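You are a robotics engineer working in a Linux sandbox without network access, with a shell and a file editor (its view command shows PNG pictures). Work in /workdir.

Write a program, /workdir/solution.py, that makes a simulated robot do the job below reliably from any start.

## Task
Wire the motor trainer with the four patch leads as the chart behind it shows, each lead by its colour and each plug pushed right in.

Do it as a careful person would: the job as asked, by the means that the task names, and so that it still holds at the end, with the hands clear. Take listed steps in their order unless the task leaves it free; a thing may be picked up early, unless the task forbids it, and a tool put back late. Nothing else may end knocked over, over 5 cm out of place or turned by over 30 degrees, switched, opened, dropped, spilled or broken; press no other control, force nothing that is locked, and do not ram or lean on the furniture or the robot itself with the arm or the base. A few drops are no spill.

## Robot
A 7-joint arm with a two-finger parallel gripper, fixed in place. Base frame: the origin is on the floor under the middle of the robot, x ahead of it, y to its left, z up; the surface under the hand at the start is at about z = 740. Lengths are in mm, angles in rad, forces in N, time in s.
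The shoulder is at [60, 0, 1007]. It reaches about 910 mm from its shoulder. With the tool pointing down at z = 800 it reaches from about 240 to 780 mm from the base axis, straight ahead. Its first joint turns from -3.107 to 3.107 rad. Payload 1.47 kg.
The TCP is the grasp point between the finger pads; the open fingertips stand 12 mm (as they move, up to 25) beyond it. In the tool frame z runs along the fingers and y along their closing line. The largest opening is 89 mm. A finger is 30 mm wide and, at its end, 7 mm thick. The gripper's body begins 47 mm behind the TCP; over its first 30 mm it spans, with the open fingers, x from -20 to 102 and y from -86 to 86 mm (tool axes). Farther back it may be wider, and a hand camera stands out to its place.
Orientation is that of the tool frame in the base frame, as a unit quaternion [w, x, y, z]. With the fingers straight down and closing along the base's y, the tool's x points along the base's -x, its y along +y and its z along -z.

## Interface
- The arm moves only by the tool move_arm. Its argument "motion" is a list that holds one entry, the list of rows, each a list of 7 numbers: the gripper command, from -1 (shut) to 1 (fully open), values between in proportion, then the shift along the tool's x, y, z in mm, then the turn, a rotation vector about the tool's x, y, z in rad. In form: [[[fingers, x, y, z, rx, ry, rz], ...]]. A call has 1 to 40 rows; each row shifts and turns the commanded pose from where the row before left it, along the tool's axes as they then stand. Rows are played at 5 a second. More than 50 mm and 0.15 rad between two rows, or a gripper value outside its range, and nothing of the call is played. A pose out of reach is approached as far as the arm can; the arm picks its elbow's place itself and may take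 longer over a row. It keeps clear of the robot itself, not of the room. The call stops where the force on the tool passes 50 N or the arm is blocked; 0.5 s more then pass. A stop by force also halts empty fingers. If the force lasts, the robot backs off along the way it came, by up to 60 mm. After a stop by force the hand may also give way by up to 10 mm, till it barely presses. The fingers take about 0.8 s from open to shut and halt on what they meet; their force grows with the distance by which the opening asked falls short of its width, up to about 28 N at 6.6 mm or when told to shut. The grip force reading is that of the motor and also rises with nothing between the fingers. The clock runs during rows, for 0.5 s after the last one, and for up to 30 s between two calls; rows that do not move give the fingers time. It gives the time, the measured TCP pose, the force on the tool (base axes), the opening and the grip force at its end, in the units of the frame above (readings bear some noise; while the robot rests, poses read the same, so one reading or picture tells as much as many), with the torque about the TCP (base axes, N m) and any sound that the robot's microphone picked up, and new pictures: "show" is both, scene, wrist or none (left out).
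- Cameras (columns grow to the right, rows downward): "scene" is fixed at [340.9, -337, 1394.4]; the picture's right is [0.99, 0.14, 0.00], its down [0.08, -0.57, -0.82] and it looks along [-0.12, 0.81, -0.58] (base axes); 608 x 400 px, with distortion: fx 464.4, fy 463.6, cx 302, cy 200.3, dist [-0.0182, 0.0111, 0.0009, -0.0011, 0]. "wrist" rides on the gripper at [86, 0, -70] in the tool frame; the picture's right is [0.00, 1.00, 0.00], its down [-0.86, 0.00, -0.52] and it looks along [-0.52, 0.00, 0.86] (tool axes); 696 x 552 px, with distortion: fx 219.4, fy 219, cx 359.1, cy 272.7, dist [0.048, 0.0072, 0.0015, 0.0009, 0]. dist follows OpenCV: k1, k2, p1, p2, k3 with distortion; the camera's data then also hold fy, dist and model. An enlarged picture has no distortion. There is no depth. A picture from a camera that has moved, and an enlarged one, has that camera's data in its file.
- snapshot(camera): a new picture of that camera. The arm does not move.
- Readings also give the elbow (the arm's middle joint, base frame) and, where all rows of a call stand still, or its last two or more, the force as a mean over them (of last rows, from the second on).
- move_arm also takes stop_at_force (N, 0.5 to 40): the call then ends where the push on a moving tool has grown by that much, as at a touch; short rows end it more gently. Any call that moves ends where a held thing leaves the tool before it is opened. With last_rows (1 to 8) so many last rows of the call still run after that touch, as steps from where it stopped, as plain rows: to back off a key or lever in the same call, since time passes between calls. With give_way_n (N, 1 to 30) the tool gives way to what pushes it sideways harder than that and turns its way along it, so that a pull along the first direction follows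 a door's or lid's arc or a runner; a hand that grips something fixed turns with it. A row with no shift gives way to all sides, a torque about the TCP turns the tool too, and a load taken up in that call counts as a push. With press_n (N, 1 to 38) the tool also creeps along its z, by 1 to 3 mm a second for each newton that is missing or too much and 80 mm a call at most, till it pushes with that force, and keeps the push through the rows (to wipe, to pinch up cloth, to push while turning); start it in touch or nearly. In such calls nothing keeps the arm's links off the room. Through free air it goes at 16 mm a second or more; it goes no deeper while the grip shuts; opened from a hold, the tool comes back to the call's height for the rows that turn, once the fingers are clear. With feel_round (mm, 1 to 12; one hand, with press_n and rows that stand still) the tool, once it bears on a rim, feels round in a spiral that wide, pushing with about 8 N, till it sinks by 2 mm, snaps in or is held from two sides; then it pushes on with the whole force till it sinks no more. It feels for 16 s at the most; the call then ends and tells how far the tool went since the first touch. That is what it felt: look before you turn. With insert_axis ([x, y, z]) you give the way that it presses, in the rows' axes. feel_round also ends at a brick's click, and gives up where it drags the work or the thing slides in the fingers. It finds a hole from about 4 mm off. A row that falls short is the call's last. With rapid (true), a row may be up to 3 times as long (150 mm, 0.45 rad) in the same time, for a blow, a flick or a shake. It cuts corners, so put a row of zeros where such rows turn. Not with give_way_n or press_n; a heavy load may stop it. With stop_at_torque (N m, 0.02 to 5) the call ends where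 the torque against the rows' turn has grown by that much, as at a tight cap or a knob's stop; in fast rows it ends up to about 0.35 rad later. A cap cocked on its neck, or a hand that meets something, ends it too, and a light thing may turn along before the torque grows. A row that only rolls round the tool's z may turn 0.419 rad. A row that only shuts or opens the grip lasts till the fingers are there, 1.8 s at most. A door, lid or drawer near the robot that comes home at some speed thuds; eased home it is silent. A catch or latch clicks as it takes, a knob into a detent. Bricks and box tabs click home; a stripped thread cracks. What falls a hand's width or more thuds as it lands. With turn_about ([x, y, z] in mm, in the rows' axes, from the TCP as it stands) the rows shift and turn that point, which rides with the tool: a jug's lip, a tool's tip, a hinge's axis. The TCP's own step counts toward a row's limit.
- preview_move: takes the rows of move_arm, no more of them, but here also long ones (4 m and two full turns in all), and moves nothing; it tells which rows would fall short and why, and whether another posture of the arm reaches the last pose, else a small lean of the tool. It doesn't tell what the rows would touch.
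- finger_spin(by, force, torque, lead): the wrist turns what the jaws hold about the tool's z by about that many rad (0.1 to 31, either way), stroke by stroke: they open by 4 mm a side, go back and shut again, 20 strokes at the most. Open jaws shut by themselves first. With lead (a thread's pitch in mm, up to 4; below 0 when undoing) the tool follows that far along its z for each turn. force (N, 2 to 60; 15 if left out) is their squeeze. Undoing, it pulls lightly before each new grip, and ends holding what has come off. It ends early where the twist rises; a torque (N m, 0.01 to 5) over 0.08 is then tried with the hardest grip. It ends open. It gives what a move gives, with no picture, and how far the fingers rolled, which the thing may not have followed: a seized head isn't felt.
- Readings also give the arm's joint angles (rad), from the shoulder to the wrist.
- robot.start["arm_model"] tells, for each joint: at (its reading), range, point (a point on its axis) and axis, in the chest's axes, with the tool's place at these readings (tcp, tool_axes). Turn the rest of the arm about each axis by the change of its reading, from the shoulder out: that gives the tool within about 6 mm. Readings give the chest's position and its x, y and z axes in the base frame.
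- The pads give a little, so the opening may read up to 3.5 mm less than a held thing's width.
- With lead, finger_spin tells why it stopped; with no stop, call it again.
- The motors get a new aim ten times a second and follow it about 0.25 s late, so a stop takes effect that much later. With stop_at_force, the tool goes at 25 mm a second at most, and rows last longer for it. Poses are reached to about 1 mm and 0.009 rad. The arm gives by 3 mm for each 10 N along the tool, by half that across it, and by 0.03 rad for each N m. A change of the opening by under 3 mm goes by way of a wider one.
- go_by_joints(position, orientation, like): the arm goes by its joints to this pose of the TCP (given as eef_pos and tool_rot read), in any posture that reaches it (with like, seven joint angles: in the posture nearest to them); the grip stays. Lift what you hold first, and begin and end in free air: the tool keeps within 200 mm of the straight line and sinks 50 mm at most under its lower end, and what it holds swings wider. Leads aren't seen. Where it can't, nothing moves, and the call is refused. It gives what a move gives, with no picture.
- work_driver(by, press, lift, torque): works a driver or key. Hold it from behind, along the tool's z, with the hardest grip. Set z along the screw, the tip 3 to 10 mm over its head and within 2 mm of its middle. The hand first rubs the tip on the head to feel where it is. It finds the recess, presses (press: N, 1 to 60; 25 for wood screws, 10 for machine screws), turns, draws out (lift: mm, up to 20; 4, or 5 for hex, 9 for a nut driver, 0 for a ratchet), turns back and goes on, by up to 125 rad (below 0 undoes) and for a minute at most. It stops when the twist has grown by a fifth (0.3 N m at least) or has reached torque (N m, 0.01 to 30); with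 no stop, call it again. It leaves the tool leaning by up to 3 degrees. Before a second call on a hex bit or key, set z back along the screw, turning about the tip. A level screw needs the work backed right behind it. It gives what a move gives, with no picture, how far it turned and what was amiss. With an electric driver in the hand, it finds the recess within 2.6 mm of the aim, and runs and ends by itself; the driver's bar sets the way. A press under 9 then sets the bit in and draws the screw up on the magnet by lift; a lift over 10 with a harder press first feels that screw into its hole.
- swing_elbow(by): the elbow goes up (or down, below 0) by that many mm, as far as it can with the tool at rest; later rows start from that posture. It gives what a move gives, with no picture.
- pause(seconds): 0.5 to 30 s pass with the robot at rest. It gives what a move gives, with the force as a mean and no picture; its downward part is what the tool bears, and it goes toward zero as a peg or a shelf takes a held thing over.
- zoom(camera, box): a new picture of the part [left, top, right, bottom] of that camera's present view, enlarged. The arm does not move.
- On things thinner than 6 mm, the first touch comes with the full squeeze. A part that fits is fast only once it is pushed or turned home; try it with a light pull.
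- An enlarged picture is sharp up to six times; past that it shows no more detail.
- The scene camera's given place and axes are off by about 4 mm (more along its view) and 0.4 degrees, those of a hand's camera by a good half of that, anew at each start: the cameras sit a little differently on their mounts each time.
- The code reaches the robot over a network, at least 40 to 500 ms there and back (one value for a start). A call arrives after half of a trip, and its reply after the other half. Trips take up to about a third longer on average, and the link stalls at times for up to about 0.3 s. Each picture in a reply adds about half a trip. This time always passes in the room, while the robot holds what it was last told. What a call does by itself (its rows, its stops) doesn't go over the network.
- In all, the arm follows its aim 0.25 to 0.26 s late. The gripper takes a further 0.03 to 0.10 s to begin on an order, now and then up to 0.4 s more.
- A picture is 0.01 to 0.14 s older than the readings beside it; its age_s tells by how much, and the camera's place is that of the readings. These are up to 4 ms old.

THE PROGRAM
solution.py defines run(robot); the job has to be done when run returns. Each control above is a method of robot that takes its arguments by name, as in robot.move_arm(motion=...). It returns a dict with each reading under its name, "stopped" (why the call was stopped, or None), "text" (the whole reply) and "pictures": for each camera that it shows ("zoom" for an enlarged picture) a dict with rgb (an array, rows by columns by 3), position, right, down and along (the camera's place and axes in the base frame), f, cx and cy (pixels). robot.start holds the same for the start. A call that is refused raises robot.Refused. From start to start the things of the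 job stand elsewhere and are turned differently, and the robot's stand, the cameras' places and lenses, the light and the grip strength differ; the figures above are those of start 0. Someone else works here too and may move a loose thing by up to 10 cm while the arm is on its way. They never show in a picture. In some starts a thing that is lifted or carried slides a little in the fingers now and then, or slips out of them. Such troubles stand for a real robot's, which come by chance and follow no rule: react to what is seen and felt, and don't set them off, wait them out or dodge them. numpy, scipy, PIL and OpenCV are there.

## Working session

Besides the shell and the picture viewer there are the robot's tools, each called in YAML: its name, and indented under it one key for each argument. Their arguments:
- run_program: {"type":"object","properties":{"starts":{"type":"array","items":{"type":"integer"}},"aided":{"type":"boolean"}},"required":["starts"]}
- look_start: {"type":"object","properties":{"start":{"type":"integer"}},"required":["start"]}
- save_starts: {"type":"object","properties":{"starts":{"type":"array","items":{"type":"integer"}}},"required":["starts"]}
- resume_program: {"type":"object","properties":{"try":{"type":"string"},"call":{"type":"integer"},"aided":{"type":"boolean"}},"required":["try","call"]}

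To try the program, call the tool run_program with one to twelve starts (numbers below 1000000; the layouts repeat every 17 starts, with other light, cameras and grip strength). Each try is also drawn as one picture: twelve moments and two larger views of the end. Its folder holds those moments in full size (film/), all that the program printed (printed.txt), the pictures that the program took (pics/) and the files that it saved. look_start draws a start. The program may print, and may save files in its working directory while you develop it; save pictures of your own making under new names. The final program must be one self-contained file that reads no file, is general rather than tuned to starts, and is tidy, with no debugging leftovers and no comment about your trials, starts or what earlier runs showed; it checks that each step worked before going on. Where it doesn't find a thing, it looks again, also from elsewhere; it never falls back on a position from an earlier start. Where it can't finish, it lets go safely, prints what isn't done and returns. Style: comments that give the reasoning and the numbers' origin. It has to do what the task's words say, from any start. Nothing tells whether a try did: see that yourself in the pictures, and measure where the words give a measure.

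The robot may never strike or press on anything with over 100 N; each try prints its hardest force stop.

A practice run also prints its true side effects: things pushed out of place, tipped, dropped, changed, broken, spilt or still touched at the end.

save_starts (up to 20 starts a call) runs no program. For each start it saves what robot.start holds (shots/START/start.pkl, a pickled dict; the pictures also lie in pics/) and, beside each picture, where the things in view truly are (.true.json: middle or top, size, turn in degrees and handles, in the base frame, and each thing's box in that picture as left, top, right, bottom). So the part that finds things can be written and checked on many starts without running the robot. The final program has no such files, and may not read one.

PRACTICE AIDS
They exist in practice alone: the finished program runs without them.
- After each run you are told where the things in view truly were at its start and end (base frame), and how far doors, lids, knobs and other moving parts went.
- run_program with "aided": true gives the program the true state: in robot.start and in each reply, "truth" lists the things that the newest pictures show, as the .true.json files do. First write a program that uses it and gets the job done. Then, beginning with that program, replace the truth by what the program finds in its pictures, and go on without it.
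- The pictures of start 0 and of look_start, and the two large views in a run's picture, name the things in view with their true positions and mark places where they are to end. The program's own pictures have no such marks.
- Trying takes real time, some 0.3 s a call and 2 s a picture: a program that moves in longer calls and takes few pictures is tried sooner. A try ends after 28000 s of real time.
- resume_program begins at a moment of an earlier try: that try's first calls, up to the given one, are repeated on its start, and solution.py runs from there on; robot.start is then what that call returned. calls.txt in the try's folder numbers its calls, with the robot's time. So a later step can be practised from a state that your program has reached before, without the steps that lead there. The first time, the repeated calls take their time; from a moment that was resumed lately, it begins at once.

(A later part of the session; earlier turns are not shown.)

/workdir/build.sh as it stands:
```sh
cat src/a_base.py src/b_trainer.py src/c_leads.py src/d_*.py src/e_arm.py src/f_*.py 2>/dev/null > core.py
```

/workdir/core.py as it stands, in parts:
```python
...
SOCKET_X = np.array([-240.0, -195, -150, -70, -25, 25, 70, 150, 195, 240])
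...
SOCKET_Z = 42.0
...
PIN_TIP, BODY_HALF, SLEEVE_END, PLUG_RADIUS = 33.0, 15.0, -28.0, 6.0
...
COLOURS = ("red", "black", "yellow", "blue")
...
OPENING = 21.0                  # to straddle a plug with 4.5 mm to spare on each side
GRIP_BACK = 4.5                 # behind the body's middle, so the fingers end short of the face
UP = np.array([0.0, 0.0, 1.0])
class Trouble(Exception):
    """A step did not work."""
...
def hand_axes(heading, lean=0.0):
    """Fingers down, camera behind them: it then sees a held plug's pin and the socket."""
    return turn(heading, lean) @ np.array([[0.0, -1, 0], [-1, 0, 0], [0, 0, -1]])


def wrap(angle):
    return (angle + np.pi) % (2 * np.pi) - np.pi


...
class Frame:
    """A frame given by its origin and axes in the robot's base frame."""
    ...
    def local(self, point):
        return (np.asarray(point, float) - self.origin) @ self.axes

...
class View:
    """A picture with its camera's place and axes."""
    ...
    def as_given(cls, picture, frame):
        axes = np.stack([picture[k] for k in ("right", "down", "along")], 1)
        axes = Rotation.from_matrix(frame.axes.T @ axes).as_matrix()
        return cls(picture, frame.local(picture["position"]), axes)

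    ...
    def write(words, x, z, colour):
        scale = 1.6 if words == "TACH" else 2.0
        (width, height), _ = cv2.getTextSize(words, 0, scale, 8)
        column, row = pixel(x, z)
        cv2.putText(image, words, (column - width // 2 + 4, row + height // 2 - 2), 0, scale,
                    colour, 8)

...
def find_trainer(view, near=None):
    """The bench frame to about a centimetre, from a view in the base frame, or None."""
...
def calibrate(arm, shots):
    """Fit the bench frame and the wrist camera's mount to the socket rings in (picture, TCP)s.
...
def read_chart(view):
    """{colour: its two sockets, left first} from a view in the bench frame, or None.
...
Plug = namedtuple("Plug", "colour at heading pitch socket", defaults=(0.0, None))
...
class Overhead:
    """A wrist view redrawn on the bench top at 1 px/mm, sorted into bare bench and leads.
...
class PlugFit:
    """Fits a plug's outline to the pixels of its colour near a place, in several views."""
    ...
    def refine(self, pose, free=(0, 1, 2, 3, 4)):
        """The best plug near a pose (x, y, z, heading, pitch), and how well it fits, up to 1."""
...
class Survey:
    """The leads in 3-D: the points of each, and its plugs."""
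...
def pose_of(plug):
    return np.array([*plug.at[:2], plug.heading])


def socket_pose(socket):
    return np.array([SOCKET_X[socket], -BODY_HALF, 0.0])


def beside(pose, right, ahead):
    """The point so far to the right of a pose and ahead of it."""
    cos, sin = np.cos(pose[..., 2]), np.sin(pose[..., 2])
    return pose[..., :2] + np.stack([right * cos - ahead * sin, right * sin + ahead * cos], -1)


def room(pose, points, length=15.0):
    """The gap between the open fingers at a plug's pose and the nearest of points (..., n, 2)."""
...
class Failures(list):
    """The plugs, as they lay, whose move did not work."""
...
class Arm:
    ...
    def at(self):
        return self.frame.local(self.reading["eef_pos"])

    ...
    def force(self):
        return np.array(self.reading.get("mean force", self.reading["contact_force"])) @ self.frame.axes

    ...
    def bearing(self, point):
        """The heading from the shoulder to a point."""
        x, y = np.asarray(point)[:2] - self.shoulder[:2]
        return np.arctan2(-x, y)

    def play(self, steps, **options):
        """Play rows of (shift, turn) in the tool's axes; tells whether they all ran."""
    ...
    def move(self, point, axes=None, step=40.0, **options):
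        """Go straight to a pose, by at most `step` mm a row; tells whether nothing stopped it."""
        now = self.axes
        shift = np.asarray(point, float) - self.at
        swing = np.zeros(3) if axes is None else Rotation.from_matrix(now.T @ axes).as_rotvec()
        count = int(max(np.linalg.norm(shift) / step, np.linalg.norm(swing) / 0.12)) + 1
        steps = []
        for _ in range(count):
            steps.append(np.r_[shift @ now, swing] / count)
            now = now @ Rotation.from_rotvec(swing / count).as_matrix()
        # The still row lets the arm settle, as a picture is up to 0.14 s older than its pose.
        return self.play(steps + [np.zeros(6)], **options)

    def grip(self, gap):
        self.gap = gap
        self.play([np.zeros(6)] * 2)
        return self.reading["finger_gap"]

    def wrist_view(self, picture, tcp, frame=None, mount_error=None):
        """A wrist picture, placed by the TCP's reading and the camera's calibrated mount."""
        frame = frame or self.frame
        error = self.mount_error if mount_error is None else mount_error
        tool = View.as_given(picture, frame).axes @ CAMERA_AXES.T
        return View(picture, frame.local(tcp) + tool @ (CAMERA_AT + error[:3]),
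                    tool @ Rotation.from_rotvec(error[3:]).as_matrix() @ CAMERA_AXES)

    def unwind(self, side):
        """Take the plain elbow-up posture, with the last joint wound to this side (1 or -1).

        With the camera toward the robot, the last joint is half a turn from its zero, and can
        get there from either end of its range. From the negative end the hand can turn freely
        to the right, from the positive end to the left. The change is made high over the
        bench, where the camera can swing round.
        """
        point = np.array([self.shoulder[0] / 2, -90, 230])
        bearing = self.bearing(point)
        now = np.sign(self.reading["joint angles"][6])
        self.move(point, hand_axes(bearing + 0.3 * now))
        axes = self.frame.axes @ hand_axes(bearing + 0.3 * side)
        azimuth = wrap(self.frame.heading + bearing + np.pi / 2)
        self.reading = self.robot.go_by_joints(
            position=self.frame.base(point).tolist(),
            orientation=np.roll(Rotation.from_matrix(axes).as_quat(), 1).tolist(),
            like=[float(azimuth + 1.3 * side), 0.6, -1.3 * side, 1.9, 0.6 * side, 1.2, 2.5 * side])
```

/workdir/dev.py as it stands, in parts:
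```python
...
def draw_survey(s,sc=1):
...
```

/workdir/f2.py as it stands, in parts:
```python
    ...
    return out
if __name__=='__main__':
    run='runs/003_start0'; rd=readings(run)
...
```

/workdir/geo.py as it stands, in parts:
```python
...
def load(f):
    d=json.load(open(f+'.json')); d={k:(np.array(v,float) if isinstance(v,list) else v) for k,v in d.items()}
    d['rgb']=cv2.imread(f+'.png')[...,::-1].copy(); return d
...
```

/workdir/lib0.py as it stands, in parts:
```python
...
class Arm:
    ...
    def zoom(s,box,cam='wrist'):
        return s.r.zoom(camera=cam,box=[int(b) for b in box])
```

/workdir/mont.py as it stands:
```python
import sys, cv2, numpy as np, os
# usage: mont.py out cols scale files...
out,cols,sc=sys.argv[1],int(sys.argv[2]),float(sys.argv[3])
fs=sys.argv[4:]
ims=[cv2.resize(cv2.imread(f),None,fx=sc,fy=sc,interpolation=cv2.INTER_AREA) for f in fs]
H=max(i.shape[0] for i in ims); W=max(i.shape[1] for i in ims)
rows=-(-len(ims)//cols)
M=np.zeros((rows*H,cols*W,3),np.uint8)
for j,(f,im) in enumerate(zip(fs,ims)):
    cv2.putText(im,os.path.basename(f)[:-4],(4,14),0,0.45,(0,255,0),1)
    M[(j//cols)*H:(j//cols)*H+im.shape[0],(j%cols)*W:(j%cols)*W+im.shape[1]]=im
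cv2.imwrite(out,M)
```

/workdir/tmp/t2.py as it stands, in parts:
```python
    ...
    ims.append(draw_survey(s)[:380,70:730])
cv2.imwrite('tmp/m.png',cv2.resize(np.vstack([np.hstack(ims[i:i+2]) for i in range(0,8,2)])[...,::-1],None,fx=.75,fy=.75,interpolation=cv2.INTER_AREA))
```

```bash
cd /workdir && python - <<'E'
s=open('src/e_arm.py').read()
s=s.replace('''        # The still row lets the arm settle, as a picture is up to 0.14 s older than its pose.
        return self.play(steps + [np.zeros(6)], **options)
''','''        # Still rows let the arm settle; a picture is up to 0.14 s older than its pose.
        return self.play(steps + [np.zeros(6)] * (2 if "show" in options else 1), **options)

    def look(self, point, heading, lean=0.0):
        """A wrist picture from a pose, with the TCP's reading."""
        self.move(point, hand_axes(heading, lean), show="wrist")
        return self.reading["pictures"]["wrist"], self.reading["eef_pos"]
''')
s+='''    def wind_for(self, *poses):
        """Wind the last joint the other way if these poses (x, y, heading) need it."""
        side = np.sign(self.reading["joint angles"][6])
        turns = [side * wrap(pose[2] - self.bearing(pose)) for pose in poses]
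        # The hand turns about 0.5 rad past the bearing toward the joint's limit.
        if min(turns) < -0.4 and -min(turns) > max(turns):
            self.unwind(-side)


'''
s=s.replace('''2.5 * side])


    def wind_for''','''2.5 * side])

    def wind_for''')
open('src/e_arm.py','w').write(s)
E
cat > src/f_job.py <<'E'
# ---------------------------------------------------------------- the job

# TCP heights. The shut fingertips stand 25 mm beyond the TCP.
GRIP_Z = 26.5                   # tips 1.5 mm over the bench
CARRY_Z = 88.0                  # tips and a held plug pass over the plugged-in leads
HOVER_Z = 118.0                 # a plug under the fingers shows in front of their tips
LOOK_Z = 190.0                  # tips pass over the motor, which stands 135 mm high
# Three staggered rows, so that cables of any direction are seen from different sides.
LOOK_POINTS = np.array([(-230, -190), (-200, -5), (-80, -115), (0, -5), (80, -115), (200, -5), (230, -190)])
GENTLE = 6.0                    # N: well over the noise, under the 9 N that pull a plug out


def look_round(arm, shift=(0, 0)):
    points = (LOOK_POINTS if arm.at[0] < 0 else LOOK_POINTS[::-1]) + shift
    side = np.sign(arm.reading["joint angles"][6])
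    # Square to the face, as far as the last joint allows.
    return [arm.look((*point, LOOK_Z), side * max(0, side * arm.bearing(point) - 0.2)) for point in points]


def get_ready(arm):
    scene = View.as_given(arm.robot.start["pictures"]["scene"], Frame())
    arm.frame = find_trainer(scene)
    arm.gap = OPENING
    arm.unwind(-1)
    chart = arm.look((0, -10, 330), 0, 0.95)
    shots = [arm.look((0, -185, LOOK_Z), 0), arm.look((90, -70, 125), -0.5, 0.4),
             arm.look((-130, -70, 125), 0, 0.4), arm.look((-190, -70, 125), -0.6)]
    round_shots = look_round(arm)
    arm.frame = find_trainer(View.as_given(shots[2][0], Frame()), arm.frame) or arm.frame
    if not calibrate(arm, shots + round_shots):
        raise Trouble("no calibration")
    return read_chart(arm.wrist_view(*chart)), round_shots


def grip_point(pose, z):
    return np.array([*beside(pose, 0, -GRIP_BACK), z])


def pick(arm, plug, survey):
    pose = pose_of(plug)
    view = Overhead(arm.wrist_view(*arm.look(grip_point(pose, HOVER_Z), plug.heading)))
    plug, fit = PlugFit([view], plug.colour, plug.at).refine(
        np.array([*plug.at, plug.heading, plug.pitch]), free=(0, 1, 3))
    if fit < 0.5 or np.linalg.norm(plug.at[:2] - pose[:2]) > 8:
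        raise Trouble(f"the plug has moved")
    pose = pose_of(plug)
    others = np.concatenate([survey.points[colour] for colour in COLOURS if colour != plug.colour])
    z = GRIP_Z + max(0, plug.at[2] - 8, 4 * (room(pose, others) < 1))
    axes = hand_axes(plug.heading)
    arm.move(grip_point(pose, max(z + 20, 80)), axes)
    arm.move(grip_point(pose, z), axes, stop_at_force=GENTLE)
    if arm.at[2] > z + 5:
        raise Trouble("the fingers met something")
    if not 10.5 < arm.grip(0) < 12.6:
        raise Trouble("no clean grip")
    z = arm.at[2]
    if not arm.move(grip_point(pose, CARRY_Z), axes, stop_at_force=GENTLE):
        raise Trouble("the lead is caught")
    return z - max(PLUG_RADIUS, plug.at[2] - 1)


def carry(arm, point, heading):
    if not arm.move(point, hand_axes(heading), stop_at_force=GENTLE):
        raise Trouble("the lead is caught")
    if arm.reading["finger_gap"] < 10:
        raise Trouble("the plug slipped out")


def let_go(arm):
    arm.grip(OPENING)
    arm.move((*arm.at[:2], HOVER_Z), step=20)


def lay_down(arm, pose, drop):
    carry(arm, grip_point(pose, CARRY_Z), pose[2])
    arm.move(grip_point(pose, drop + PLUG_RADIUS + 0.5), stop_at_force=GENTLE)


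def plug_in(arm, socket, drop):
    x, z = SOCKET_X[socket], SOCKET_Z + drop
    carry(arm, (x, -58, CARRY_Z), 0)
    carry(arm, (x, -58, z), 0)
    arm.robot.zoom(camera="wrist", box=[300, 285, 416, 377])
    carry(arm, (x, -44, z), 0)
    arm.move((x, -13, z), hand_axes(0), step=1.5, stop_at_force=18)
    heard = arm.reading.get("heard")
    print('  push', np.round(arm.at - (x, 0, z), 1), np.round(arm.force), heard)
    if arm.at[1] < -25:
        arm.move((x, -58, z))
        arm.move((x, -75, drop + 7), stop_at_force=GENTLE)
        raise Trouble("the pin missed")
    arm.play([(-0.1 * arm.force[1], 0, 0, 0, 0, 0)])


def run(robot):
    arm = Arm(robot)
    wiring, shots = get_ready(arm)
    failures = Failures()
    for _ in range(18):
        survey = Survey([Overhead(arm.wrist_view(*shot)) for shot in shots])
        move = plan(survey, wiring, failures)
        if move is None:
            break
        plug, target = move
        try:
            arm.wind_for(pose_of(plug), target if np.ndim(target) else socket_pose(target))
            drop = pick(arm, plug, survey)
            (lay_down if np.ndim(target) else plug_in)(arm, target, drop)
        except Trouble as trouble:
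            print(f"{plug.colour} lead: {trouble}")
            failures.append(plug)
        let_go(arm)
        shots = look_round(arm)
E
cat > src/z_dbg.py <<'E'


# ======== DEBUG HOOKS
import pickle, builtins, traceback
LOG=open('log.txt','w'); REC=[]; ARM=[]; BRIEF=[]
def print(*a):
    t=' '.join(str(x) for x in a); LOG.write((f"[{ARM[0].reading['t']:.0f} c{ARM[0].robot.n}] " if ARM else '')+t+'\n'); LOG.flush()
    if not t.startswith(' '): BRIEF.append(t)
class Spy:
    def __init__(s,r): s.r=r; s.start=r.start; s.Refused=r.Refused; s.n=0
    def __getattr__(s,k):
        def f(**kw):
            o=getattr(s.r,k)(**kw); s.n+=1
            if any('out of reach' in q for q in o): print('SHORT',o['joint angles'])
            if o.get('stopped') and kw.get('stop_at_force',0)<10: print('  stopped',o['stopped'][:60],o.get('contact_force'))
            if o.get('heard') and o['heard']!='snap': print('  heard',o['heard'])
            if k=='zoom':
                a=ARM[0]; tr=None
                P=[t for t in o.get('truth',[]) if 'plug' in t['name']]
                if P:
                    t=min(P,key=lambda t:np.linalg.norm(a.frame.local(t['centre'])-a.at+20*UP)); tr=(a.frame.local(t['centre']),t)
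                    print('  inhand',np.round(tr[0]-a.at,1),t.get('tilt'),t.get('size'),'gap',a.reading['finger_gap'])
                REC.append(('zoom',s.n,a.at,a.axes,a.reading['eef_pos'],tr))
            if o.get('truth'): s.truth=getattr(s,'truth',[])[-6:]+[o['truth']]
            if 'wrist' in o.get('pictures',{}): REC.append(('wrist',s.n,o.get('eef_pos')))
            return o
        return f
_Arm=Arm
def Arm(r): a=_Arm(r); ARM.append(a); return a
_plan=plan
def plan(s,w,*r):
    a=ARM[0]; REC.append(('survey',a.robot.n,a.frame.origin,a.frame.heading,a.mount_error,s.points,[tuple(p) for p in s.loose],[tuple(p) for p in s.plugged.values()],getattr(a.robot,'truth',None)))
    print(' survey',len(s.loose),'in',' '.join(f'{k}{p.colour[:3]}{p.at[1]+15:.1f}' for k,p in sorted(s.plugged.items())),'|',' '.join(f'{p.colour[:3]}{f:.2f}' for p,f in getattr(s,'dbg',[])))
    m=_plan(s,w,*r)
    if m: print(' MOVE',m[0].colour,np.round(m[0].at),round(m[0].heading,2),round(m[0].pitch,2),'->',m[1]); BRIEF.append(m[0].colour[:3]+('>p' if np.ndim(m[1]) else f'>{m[1]}'))
    else: BRIEF.append(f'END {len(s.plugged)} in')
    return m
_run=run
def run(robot):
    try: _run(Spy(robot))
    except Exception: print(traceback.format_exc()[-700:])
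    pickle.dump(REC,open('rec.pkl','wb')); builtins.print('; '.join(BRIEF)[-900:])
E
cat >> build.sh <<'E'
cat core.py src/z_dbg.py > solution.py
E
sh build.sh; python -c "import core"
```

```text
(no output)
```

run_program:
  starts: [1,9]
  aided: true

```text
start 1: the program ran to its end; ended at 7 s after 1 calls; force stops 0; side effects: none; picture: runs/008_start1/film.png
truly, at the start (base frame, mm): red patch lead middle [253.0, 418.0, 744.0]; red patch plug middle [288.0, 516.0, 746.0], turned -45.0 degrees; red patch plug middle [356.0, 466.0, 746.0], turned -43.0 degrees; black patch lead middle [175.0, 464.0, 745.0]; black patch plug middle [166.0, 578.0, 746.0], turned -20.0 degrees; black patch plug middle [248.0, 541.0, 746.0], turned -18.0 degrees; yellow patch lead middle [311.0, 233.0, 743.0]; yellow patch plug middle [361.0, 332.0, 746.0], turned -51.0 degrees; yellow patch plug middle [418.0, 262.0, 746.0], turned -51.0 degrees; blue patch lead middle [252.0, 335.0, 744.0]; blue patch plug middle [283.0, 442.0, 746.0], turned -39.0 degrees; blue patch plug middle [350.0, 382.0, 746.0], turned -41.0 degrees; processor module middle [23.0, 670.0, 761.0], turned -45.0 degrees; blue fuse middle [98.0, 694.0, 762.0], turned -45.0 degrees; encoder knob middle [-26.0, 719.0, 768.0], turned -45.0 degrees; red fuse middle [61.0, 731.0, 762.0], turned -45.0 degrees
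truly, at the end (base frame, mm): red patch lead middle [253.0, 418.0, 744.0]; red patch plug middle [288.0, 516.0, 746.0], turned -45.0 degrees; red patch plug middle [356.0, 466.0, 746.0], turned -43.0 degrees; black patch lead middle [175.0, 464.0, 745.0]; black patch plug middle [166.0, 578.0, 746.0], turned -20.0 degrees; black patch plug middle [248.0, 541.0, 746.0], turned -18.0 degrees; yellow patch lead middle [311.0, 233.0, 743.0]; yellow patch plug middle [361.0, 332.0, 746.0], turned -51.0 degrees; yellow patch plug middle [418.0, 262.0, 746.0], turned -51.0 degrees; blue patch lead middle [252.0, 335.0, 744.0]; blue patch plug middle [283.0, 442.0, 746.0], turned -39.0 degrees; blue patch plug middle [350.0, 382.0, 746.0], turned -41.0 degrees; wiring chart middle [578.0, 631.0, 915.0], turned -46.0 degrees; servo carton middle [629.0, 132.0, 750.0], turned -41.0 degrees; jumper wire carton middle [696.0, 199.0, 748.0], turned -48.0 degrees; pocket multimeter middle [559.0, 61.0, 748.0], turned 43.0 degrees

start 9: the program ran to its end; ended at 6 s after 1 calls; force stops 0; side effects: none; picture: runs/008_start9/film.png
truly, at the start (base frame, mm): red patch lead middle [262.0, 408.0, 743.0]; red patch plug middle [288.0, 514.0, 746.0], turned -38.0 degrees; red patch plug middle [361.0, 461.0, 746.0], turned -40.0 degrees; black patch lead middle [153.0, 531.0, 743.0]; black patch plug middle [203.0, 629.0, 746.0], turned -51.0 degrees; black patch plug middle [260.0, 560.0, 746.0], turned -51.0 degrees; yellow patch lead middle [399.0, 252.0, 743.0]; yellow patch plug middle [429.0, 358.0, 746.0], turned -40.0 degrees; yellow patch plug middle [498.0, 300.0, 746.0], turned -40.0 degrees; blue patch lead middle [287.0, 396.0,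 744.0]; blue patch plug middle [328.0, 498.0, 746.0], turned -45.0 degrees; blue patch plug middle [391.0, 434.0, 746.0], turned -46.0 degrees
truly, at the end (base frame, mm): red patch lead middle [262.0, 408.0, 743.0]; red patch plug middle [288.0, 514.0, 746.0], turned -38.0 degrees; red patch plug middle [361.0, 461.0, 746.0], turned -40.0 degrees; black patch lead middle [153.0, 531.0, 743.0]; black patch plug middle [203.0, 629.0, 746.0], turned -51.0 degrees; black patch plug middle [260.0, 560.0, 746.0], turned -51.0 degrees; yellow patch lead middle [399.0, 252.0, 743.0]; yellow patch plug middle [429.0, 358.0, 746.0], turned -40.0 degrees; yellow patch plug middle [498.0, 300.0, 746.0], turned -40.0 degrees; blue patch lead middle [287.0, 396.0, 744.0]; blue patch plug middle [328.0, 498.0, 746.0], turned -45.0 degrees; blue patch plug middle [391.0, 434.0, 746.0], turned -46.0 degrees; wiring chart middle [503.0, 694.0, 915.0], turned -45.0 degrees; servo carton middle [559.0, 202.0, 750.0], turned -41.0 degrees; jumper wire carton middle [626.0, 269.0, 748.0], turned -48.0 degrees; pocket multimeter middle [488.0, 132.0, 748.0], turned 43.0 degrees
```

```bash
cd /workdir && cat runs/008_start1/printed.txt runs/008_start1/log.txt; ls runs/008_start1
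```

```text
[0 c1]  now))
    ~~~~~~~~~^^^^^^^^^^^^^^^^^^^^^^^^^^^^^^^^^^^^^^^
  File "solution.py", line 727, in move
    return self.play(steps + [np.zeros(6)] * (2 if "show" in options else 1), **options)
           ~~~~~~~~~^^^^^^^^^^^^^^^^^^^^^^^^^^^^^^^^^^^^^^^^^^^^^^^^^^^^^^^^^^^^^^^^^^^^
  File "solution.py", line 711, in play
    self.reading = self.robot.move_arm(motion=[rows[first:first + 40]], **options)
                   ~~~~~~~~~~~~~~~~~~~^^^^^^^^^^^^^^^^^^^^^^^^^^^^^^^^^^^^^^^^^^^^
  File "solution.py", line 911, in f
    if o.get('truth'): s.truth=getattr(s,'truth',[])[-6:]+[o['truth']]
                               ~~~~~~~~~~~~~~~~~~~~~^^^^^
TypeError: 'function' object is not subscriptable

calls.txt
film
film.png
log.txt
pics
printed.txt
rec.pkl
solution.py
```

```bash
cd /workdir && sed -i 's/s.Refused=r.Refused; s.n=0/s.Refused=r.Refused; s.n=0; s.truth=[]/' src/z_dbg.py && sh build.sh; wc -l src/*
```

```text
  132 src/a_base.py
  192 src/b_trainer.py
  187 src/c_leads.py
   19 src/collect.py
  162 src/d_plan.py
  101 src/e_arm.py
  113 src/f_job.py
   42 src/z_dbg.py
  948 total
```

run_program:
  starts: [1,9]
  aided: true

```text
start 1: the program ran to its end; ended at 750 s after 300 calls; force stops 0; side effects: none; picture: runs/009_start1/film.png
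truly, at the start (base frame, mm): red patch lead middle [253.0, 418.0, 744.0]; red patch plug middle [288.0, 516.0, 746.0], turned -45.0 degrees; red patch plug middle [356.0, 466.0, 746.0], turned -43.0 degrees; black patch lead middle [175.0, 464.0, 745.0]; black patch plug middle [166.0, 578.0, 746.0], turned -20.0 degrees; black patch plug middle [248.0, 541.0, 746.0], turned -18.0 degrees; yellow patch lead middle [311.0, 233.0, 743.0]; yellow patch plug middle [361.0, 332.0, 746.0], turned -51.0 degrees; yellow patch plug middle [418.0, 262.0, 746.0], turned -51.0 degrees; blue patch lead middle [252.0, 335.0, 744.0]; blue patch plug middle [283.0, 442.0, 746.0], turned -39.0 degrees; blue patch plug middle [350.0, 382.0, 746.0], turned -41.0 degrees; processor module middle [23.0, 670.0, 761.0], turned -45.0 degrees; blue fuse middle [98.0, 694.0, 762.0], turned -45.0 degrees; encoder knob middle [-26.0, 719.0, 768.0], turned -45.0 degrees; red fuse middle [61.0, 731.0, 762.0], turned -45.0 degrees
truly, at the end (base frame, mm): red patch lead middle [315.0, 389.0, 751.0]; red patch plug middle [258.0, 499.0, 746.0], turned 4.0 degrees; red patch plug middle [336.0, 447.0, 748.0], turned -28.0 degrees; black patch lead middle [221.0, 446.0, 745.0]; black patch plug middle [167.0, 552.0, 746.0], turned 3.0 degrees; black patch plug middle [267.0, 540.0, 746.0], turned 4.0 degrees; yellow patch lead middle [430.0, 324.0, 766.0]; yellow patch plug middle [434.0, 449.0, 782.0], turned -45.0 degrees; yellow patch plug middle [555.0, 329.0, 782.0], turned -45.0 degrees; blue patch lead middle [414.0, 332.0, 770.0]; blue patch plug middle [466.0, 417.0, 782.0], turned -45.0 degrees; blue patch plug middle [523.0, 360.0, 782.0], turned -45.0 degrees; pocket multimeter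 middle [559.0, 61.0, 748.0], turned 43.0 degrees; servo carton middle [629.0, 132.0, 750.0], turned -41.0 degrees; jumper wire carton middle [696.0, 199.0, 748.0], turned -48.0 degrees; brown kit box inner wall middle [708.0, 60.0, 741.0], turned to -0.0 degrees (shut 90.0, open 0.0)
truly, parts that move: brown kit box inner wall turns from 90 (shut) to 0 (open) degrees: -0 at the start, -0 to -0 on the way, -0 at the end
yel>5; yel>8; blu>p; blu>p; red>p; red>p; blu>6; blu>7; red>3; red lead: no clean grip; red>3; red lead: no clean grip; red>p; red>3; red lead: the pin missed; red>3; red lead: no clean grip; red>3; red lead: no clean grip; bla>4; black lead: the fingers met something; red>3; red lead: no clean grip; red>3; red lead: no clean grip; red>3; red lead: no clean grip

start 9: the program ran to its end; ended at 706 s after 296 calls; force stops 0; side effects: none; picture: runs/009_start9/film.png
truly, at the start (base frame, mm): red patch lead middle [262.0, 408.0, 743.0]; red patch plug middle [288.0, 514.0, 746.0], turned -38.0 degrees; red patch plug middle [361.0, 461.0, 746.0], turned -40.0 degrees; black patch lead middle [153.0, 531.0, 743.0]; black patch plug middle [203.0, 629.0, 746.0], turned -51.0 degrees; black patch plug middle [260.0, 560.0, 746.0], turned -51.0 degrees; yellow patch lead middle [399.0, 252.0, 743.0]; yellow patch plug middle [429.0, 358.0, 746.0], turned -40.0 degrees; yellow patch plug middle [498.0, 300.0, 746.0], turned -40.0 degrees; blue patch lead middle [287.0, 396.0, 744.0]; blue patch plug middle [328.0, 498.0, 746.0], turned -45.0 degrees; blue patch plug middle [391.0, 434.0, 746.0], turned -46.0 degrees
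truly, at the end (base frame, mm): red patch lead middle [188.0, 560.0, 763.0]; red patch plug middle [208.0, 675.0, 782.0], turned -45.0 degrees; red patch plug middle [297.0, 587.0, 782.0], turned -45.0 degrees; black patch lead middle [170.0, 545.0, 753.0]; black patch plug middle [240.0, 643.0, 782.0], turned -45.0 degrees; black patch plug middle [262.0, 559.0, 746.0], turned -48.0 degrees; yellow patch lead middle [358.0, 394.0, 770.0]; yellow patch plug middle [364.0, 519.0, 782.0], turned -45.0 degrees; yellow patch plug middle [484.0, 399.0, 782.0], turned -45.0 degrees; blue patch lead middle [248.0, 470.0, 747.0]; blue patch plug middle [325.0, 543.0, 746.0], turned -85.0 degrees; blue patch plug middle [367.0, 415.0, 746.0], turned -88.0 degrees; blue fuse middle [28.0, 764.0, 762.0], turned -45.0 degrees; processor module middle [-48.0, 741.0, 761.0], turned -45.0 degrees; red fuse middle [-10.0, 802.0, 762.0], turned -45.0 degrees; terminal plug middle [77.0, 814.0, 765.0], turned -45.0 degrees
truly, parts that move: brown kit box inner wall turns from 90 (shut) to 0 (open) degrees: -0 at the start, -0 to -0 on the way, -0 at the end
red>p; SHORT [1.222, 1.178, 0.791, 0.394, -0.726, 1.677, -2.429]; bla>2; red>p; red>3; red>1; blu>p; blue lead: the fingers met something; blu>p; yel>p; yel>8; yel>5; yel>8; yellow lead: the plug has moved; yel>8; yellow lead: the plug has moved; SHORT [2.047, 1.529, -1.991, 1.339, 1.628, 1.984, 3.058]; SHORT [2.07, 1.532, -1.99, 1.356, 1.623, 1.983, 3.061]; yel>5; yellow lead: the plug has moved; SHORT [1.641, 1.335, -1.71, 0.534, 1.569, 1.85, 3.074]; SHORT [2.171, 1.393, -1.824, 1.248, 1.484, 1.862, 2.763]; blu>p; blu>p; red>1; red lead: the plug has moved; SHORT [2.166, 1.408, -1.854, 1.473, 1.428, 1.862, 2.69]; blu>p; yel>8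; yellow lead: the plug has moved
```

```bash
cd /workdir; cat > rs.py <<'E'
# draw the surveys of a run: rs.py run [first last]
import sys
from dev import *
def surveys(run):
    out=[]
    for r in pickle.load(open(f'runs/{run}/rec.pkl','rb')):
        if r[0]=='survey':
            s=types.SimpleNamespace(n=r[1],frame=Frame(r[2],r[3]),mount=r[4],points=r[5],loose=[Plug(*p) for p in r[6]],plugged={p[4]:Plug(*p) for p in r[7]},truth=r[8]); out.append(s)
    return out
def views_of(run,s,k=7):
    import geo
    W=[r for r in pickle.load(open(f'runs/{run}/rec.pkl','rb')) if r[0]=='wrist' and r[1]<=s.n][-k:]
    arm=Arm(types.SimpleNamespace(start=None)); arm.frame=s.frame; arm.mount_error=s.mount
    return [arm.wrist_view(geo.load(f'runs/{run}/pics/{r[1]:03d}_wrist'),r[2]) for r in W]
if __name__=='__main__':
    S=surveys(sys.argv[1]); idx=list(range(len(S))) if len(sys.argv)<3 else [int(a) for a in sys.argv[2:]]
    ims=[]
    for i in idx:
        im=np.ascontiguousarray(draw_survey(S[i])[10:380,70:730]); cv2.putText(im,f'{i} c{S[i].n}',(5,360),0,0.8,(0,120,0),2); im[:,-1]=0; im[-1]=0; ims.append(im)
    while len(ims)%3: ims.append(ims[0]*0)
    cv2.imwrite('tmp/m.png',cv2.resize(np.vstack([np.hstack(ims[i:i+3]) for i in range(0,len(ims),3)])[...,::-1],None,fx=.62,fy=.62,interpolation=cv2.INTER_AREA))
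E
cut -c1-150 runs/009_start1/log.txt | head -48; python rs.py 009_start1 0 1 2 3 4 5 6 7 8 9 11 12
```

```text
[39 c14]  survey 8 in  | red0.87 red0.88 bla0.94 bla0.94 yel0.95 yel0.93 blu0.85 blu0.86
[39 c14]  MOVE yellow [  55. -150.    5.] -0.09 -0.0 -> 5
[47 c17]   stopped stopped in row 3: the force on the tool changed by as much a [0.0, 0.5, -0.2]
[63 c22]   inhand [ -0.4   6.4 -18.7] 90 [12.0, 12.0, 61.0] gap 12.1
[70 c24]   push [ -0.6 -19.7  -0. ] [  1. -13.   3.] snap
[90 c34]  survey 7 in 5yel0.1 | red0.87 red0.88 bla0.93 bla0.92 yel0.94 yel0.94 blu0.80 blu0.86
[90 c34]  MOVE yellow [ 155. -150.    5.] -1.0 0.03 -> 8
[113 c42]   inhand [ -0.4   6.8 -19.9] 90 [12.0, 12.0, 61.0] gap 11.9
[120 c44]   push [ -0.2 -20.3  -0. ] [-1. -3.  0.] snap
[139 c54]  survey 6 in 5yel-0.3 8yel-0.1 | red0.87 red0.87 bla0.92 bla0.92 blu0.86 blu0.84
[139 c54]  MOVE blue [  12. -122.    5.] 0.08 -0.04 -> [120.  -75.   -0.5]
[182 c70]  survey 6 in 5yel-0.3 8yel0.1 | red0.88 red0.87 bla0.94 bla0.91 blu0.88 blu0.84
[182 c70]  MOVE blue [ -75. -121.    5.] 0.61 -0.05 -> [-80. -75.   0.]
[221 c86]  survey 6 in 5yel-1.3 8yel-1.6 | red0.88 red0.87 bla0.94 bla0.93 blu0.86 blu0.86
[221 c86]  MOVE red [-126.  -71.    6.] -0.01 -0.03 -> [-180.  -139.     0.5]
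[263 c102]  survey 6 in 5yel-1.4 8yel-1.8 | red0.89 red0.90 bla0.91 bla0.95 bla0.94 blu0.87 blu0.88
[263 c102]  MOVE red [-44. -58.   5.] -0.02 -0.02 -> [ -80. -203.    0.]
[307 c118]  survey 6 in 5yel-2.2 8yel-0.1 | red0.89 red0.89 bla0.94 bla0.94 blu0.88 blu0.86
[307 c118]  MOVE blue [ -68. -104.    5.] 0.32 -0.03 -> 6
[331 c126]   inhand [  0.5   6.3 -21.5] 90 [12.0, 12.0, 61.0] gap 11.9
[338 c128]   push [ -0.5 -19.3  -0.4] [ -1. -12.   3.] snap
[358 c138]  survey 5 in 5yel-2.0 6blu-0.1 8yel-2.0 | red0.92 red0.89 bla0.95 bla0.95 bla0.95 blu0.88
[358 c138]  MOVE blue [105. -94.   5.] -0.2 -0.04 -> 7
[379 c146]   inhand [  0.1   5.5 -18.8] 90 [12.0, 12.0, 61.0] gap 12.2
[386 c148]   push [ -0.3 -19.3  -0.2] [ 0. -1.  1.] snap
[406 c158]  survey 4 in 5yel-2.2 6blu-0.2 7blu1.2 8yel-2.1 | red0.90 red0.91 bla0.95 bla0.93 bla0.95
[406 c158]  MOVE red [ -50. -138.    7.] 0.81 -0.05 -> 3
[425 c164] red lead: no clean grip
[445 c173]  survey 4 in 5yel-1.8 6blu0.0 7blu-0.1 8yel-0.2 | red0.91 red0.90 red0.89 bla0.93 bla0.93 bla0.93 bla0.93
[445 c173]  MOVE red [ -46. -138.    8.] 0.78 -0.04 -> 3
[456 c177] red lead: no clean grip
[475 c186]  survey 4 in 5yel-1.3 6blu-0.2 7blu-0.7 8yel-1.9 | red0.93 red0.89 red0.88 bla0.93 bla0.92 bla0.92 bla0.93
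[475 c186]  MOVE red [-136. -159.    5.] 1.35 0.01 -> [-180.  -139.     0.5]
[483 c189]   stopped stopped in row 3: the force on the tool changed by as much a [0.0, 0.1, 0.7]
[516 c202]  survey 4 in 5yel-3.8 6blu-0.1 7blu-0.1 8yel-0.1 | red0.94 red0.84 red0.94 bla0.91 bla0.92 bla0.92 bla0.92 bla0.91 bla0.84
[516 c202]  MOVE red [ -9. -70.  11.] -0.07 -0.37 -> 3
[537 c210]   inhand [  0.1   5.7 -17.9] 71 [12.0, 12.0, 61.0] gap 12.1
[542 c212]   push [ -0.2 -34.6  -1.1] [ 0. -2. -0.] None
[544 c214]   stopped stopped in row 2: the force on the tool changed by as much a [0.8, -1.1, 1.0]
[546 c214] red lead: the pin missed
[565 c223]  survey 4 in 5yel-3.6 6blu0.0 7blu-0.3 8yel-2.2 | red0.91 red0.97 red0.97 bla0.94 bla0.92 bla0.66 bla0.94 bla0.92
[565 c223]  MOVE red [-50. -92.   6.] 0.4 -0.06 -> 3
[577 c227] red lead: no clean grip
[596 c236]  survey 4 in 5yel-3.3 6blu0.3 8yel-1.9 | red0.96 red0.92 red0.96 bla0.94 bla0.92 bla0.66 bla0.94 blu0.55
[596 c236]  MOVE red [-49. -91.   6.] 0.37 -0.05 -> 3
[608 c240] red lead: no clean grip
[627 c249]  survey 4 in 5yel-1.6 6blu-1.6 7blu0.3 8yel-1.6 | red0.92 red0.96 red0.97 bla0.93 bla0.92 bla0.68
[627 c249]  MOVE black [-155.  -70.    4.] 0.84 0.09 -> 4
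```

View /workdir/tmp/m.png

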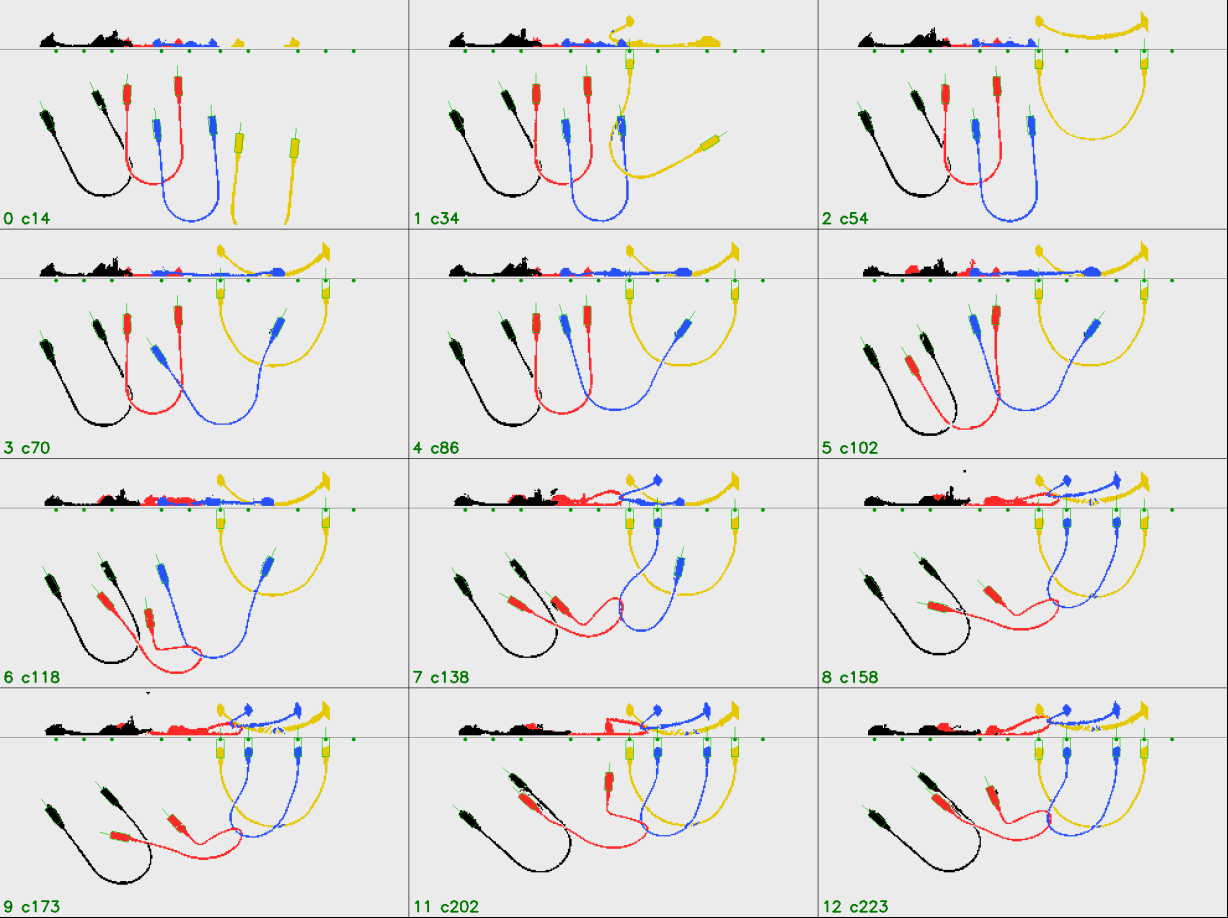

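```bash
cd /workdir && grep -E "inhand|push|stopped|heard" runs/009_start9/log.txt | cut -c1-130; grep -n -E "^ *16[34]\b|^ *17[67]\b" runs/009_start1/calls.txt | cut -c1-260; python mont.py tmp/m.png 5 0.4 runs/009_start1/pics/*zoom*.png runs/009_start9/pics/*zoom*.png; cat runs/009_start1/pics/022_zoom.json | tr -d ' \n'; ls -la --time-style=full-iso runs/009_start1/pics/002* runs/009_start*/pics/003_wrist.png runs/009_start*/film.png 2>/dev/null | cut -c30-
```

```text
[97 c38]   inhand [ -0.1   5.2 -23.4] 90 [12.0, 12.0, 61.0] gap 12.2
[104 c40]   push [  0.3 -19.    0.5] [-0. -1. -1.] snap
[167 c69]   stopped stopped in row 3: the force on the tool changed by as much a [0.4, 0.3, 0.8]
[183 c74]   inhand [ -0.    6.2 -18.9] 90 [12.0, 12.0, 61.0] gap 12.1
[189 c76]   push [  0.3 -19.7   0.3] [-1. -0.  0.] snap
[227 c94]   inhand [ -0.4   4.9 -20.6] 90 [12.0, 12.0, 61.0] gap 11.9
[234 c96]   push [ -0.  -18.9   0.4] [  2. -10.   0.] snap
[259 c109]   stopped stopped in row 2: the force on the tool changed by as much a [0.1, -0.1, 0.3]
[301 c127]   heard thud
[376 c158]   inhand [ -0.4   7.5 -19.2] 90 [12.0, 12.0, 61.0] gap 12.0
[383 c160]   push [  0.2 -21.2   0.1] [ 2. -0. -1.] snap
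[421 c178]   inhand [ -0.2   7.1 -21.1] 90 [12.0, 12.0, 61.0] gap 11.9
[427 c180]   push [  0.  -20.8   0.4] [ 1. -3. -2.] snap
[663 c277]   stopped stopped in row 3: the force on the tool changed by as much a [0.8, -0.2, 1.4]
163:163 423.8 s move_arm
164:164 425.4 s move_arm
176:176 454.9 s move_arm
177:177 456.4 s move_arm
563 1970-01-01 00:00:00.000000000 +0000 runs/009_start1/film.png
712 1970-01-01 00:00:00.000000000 +0000 runs/009_start9/film.pngcat: runs/009_start1/pics/022_zoom.json: No such file or directory
```

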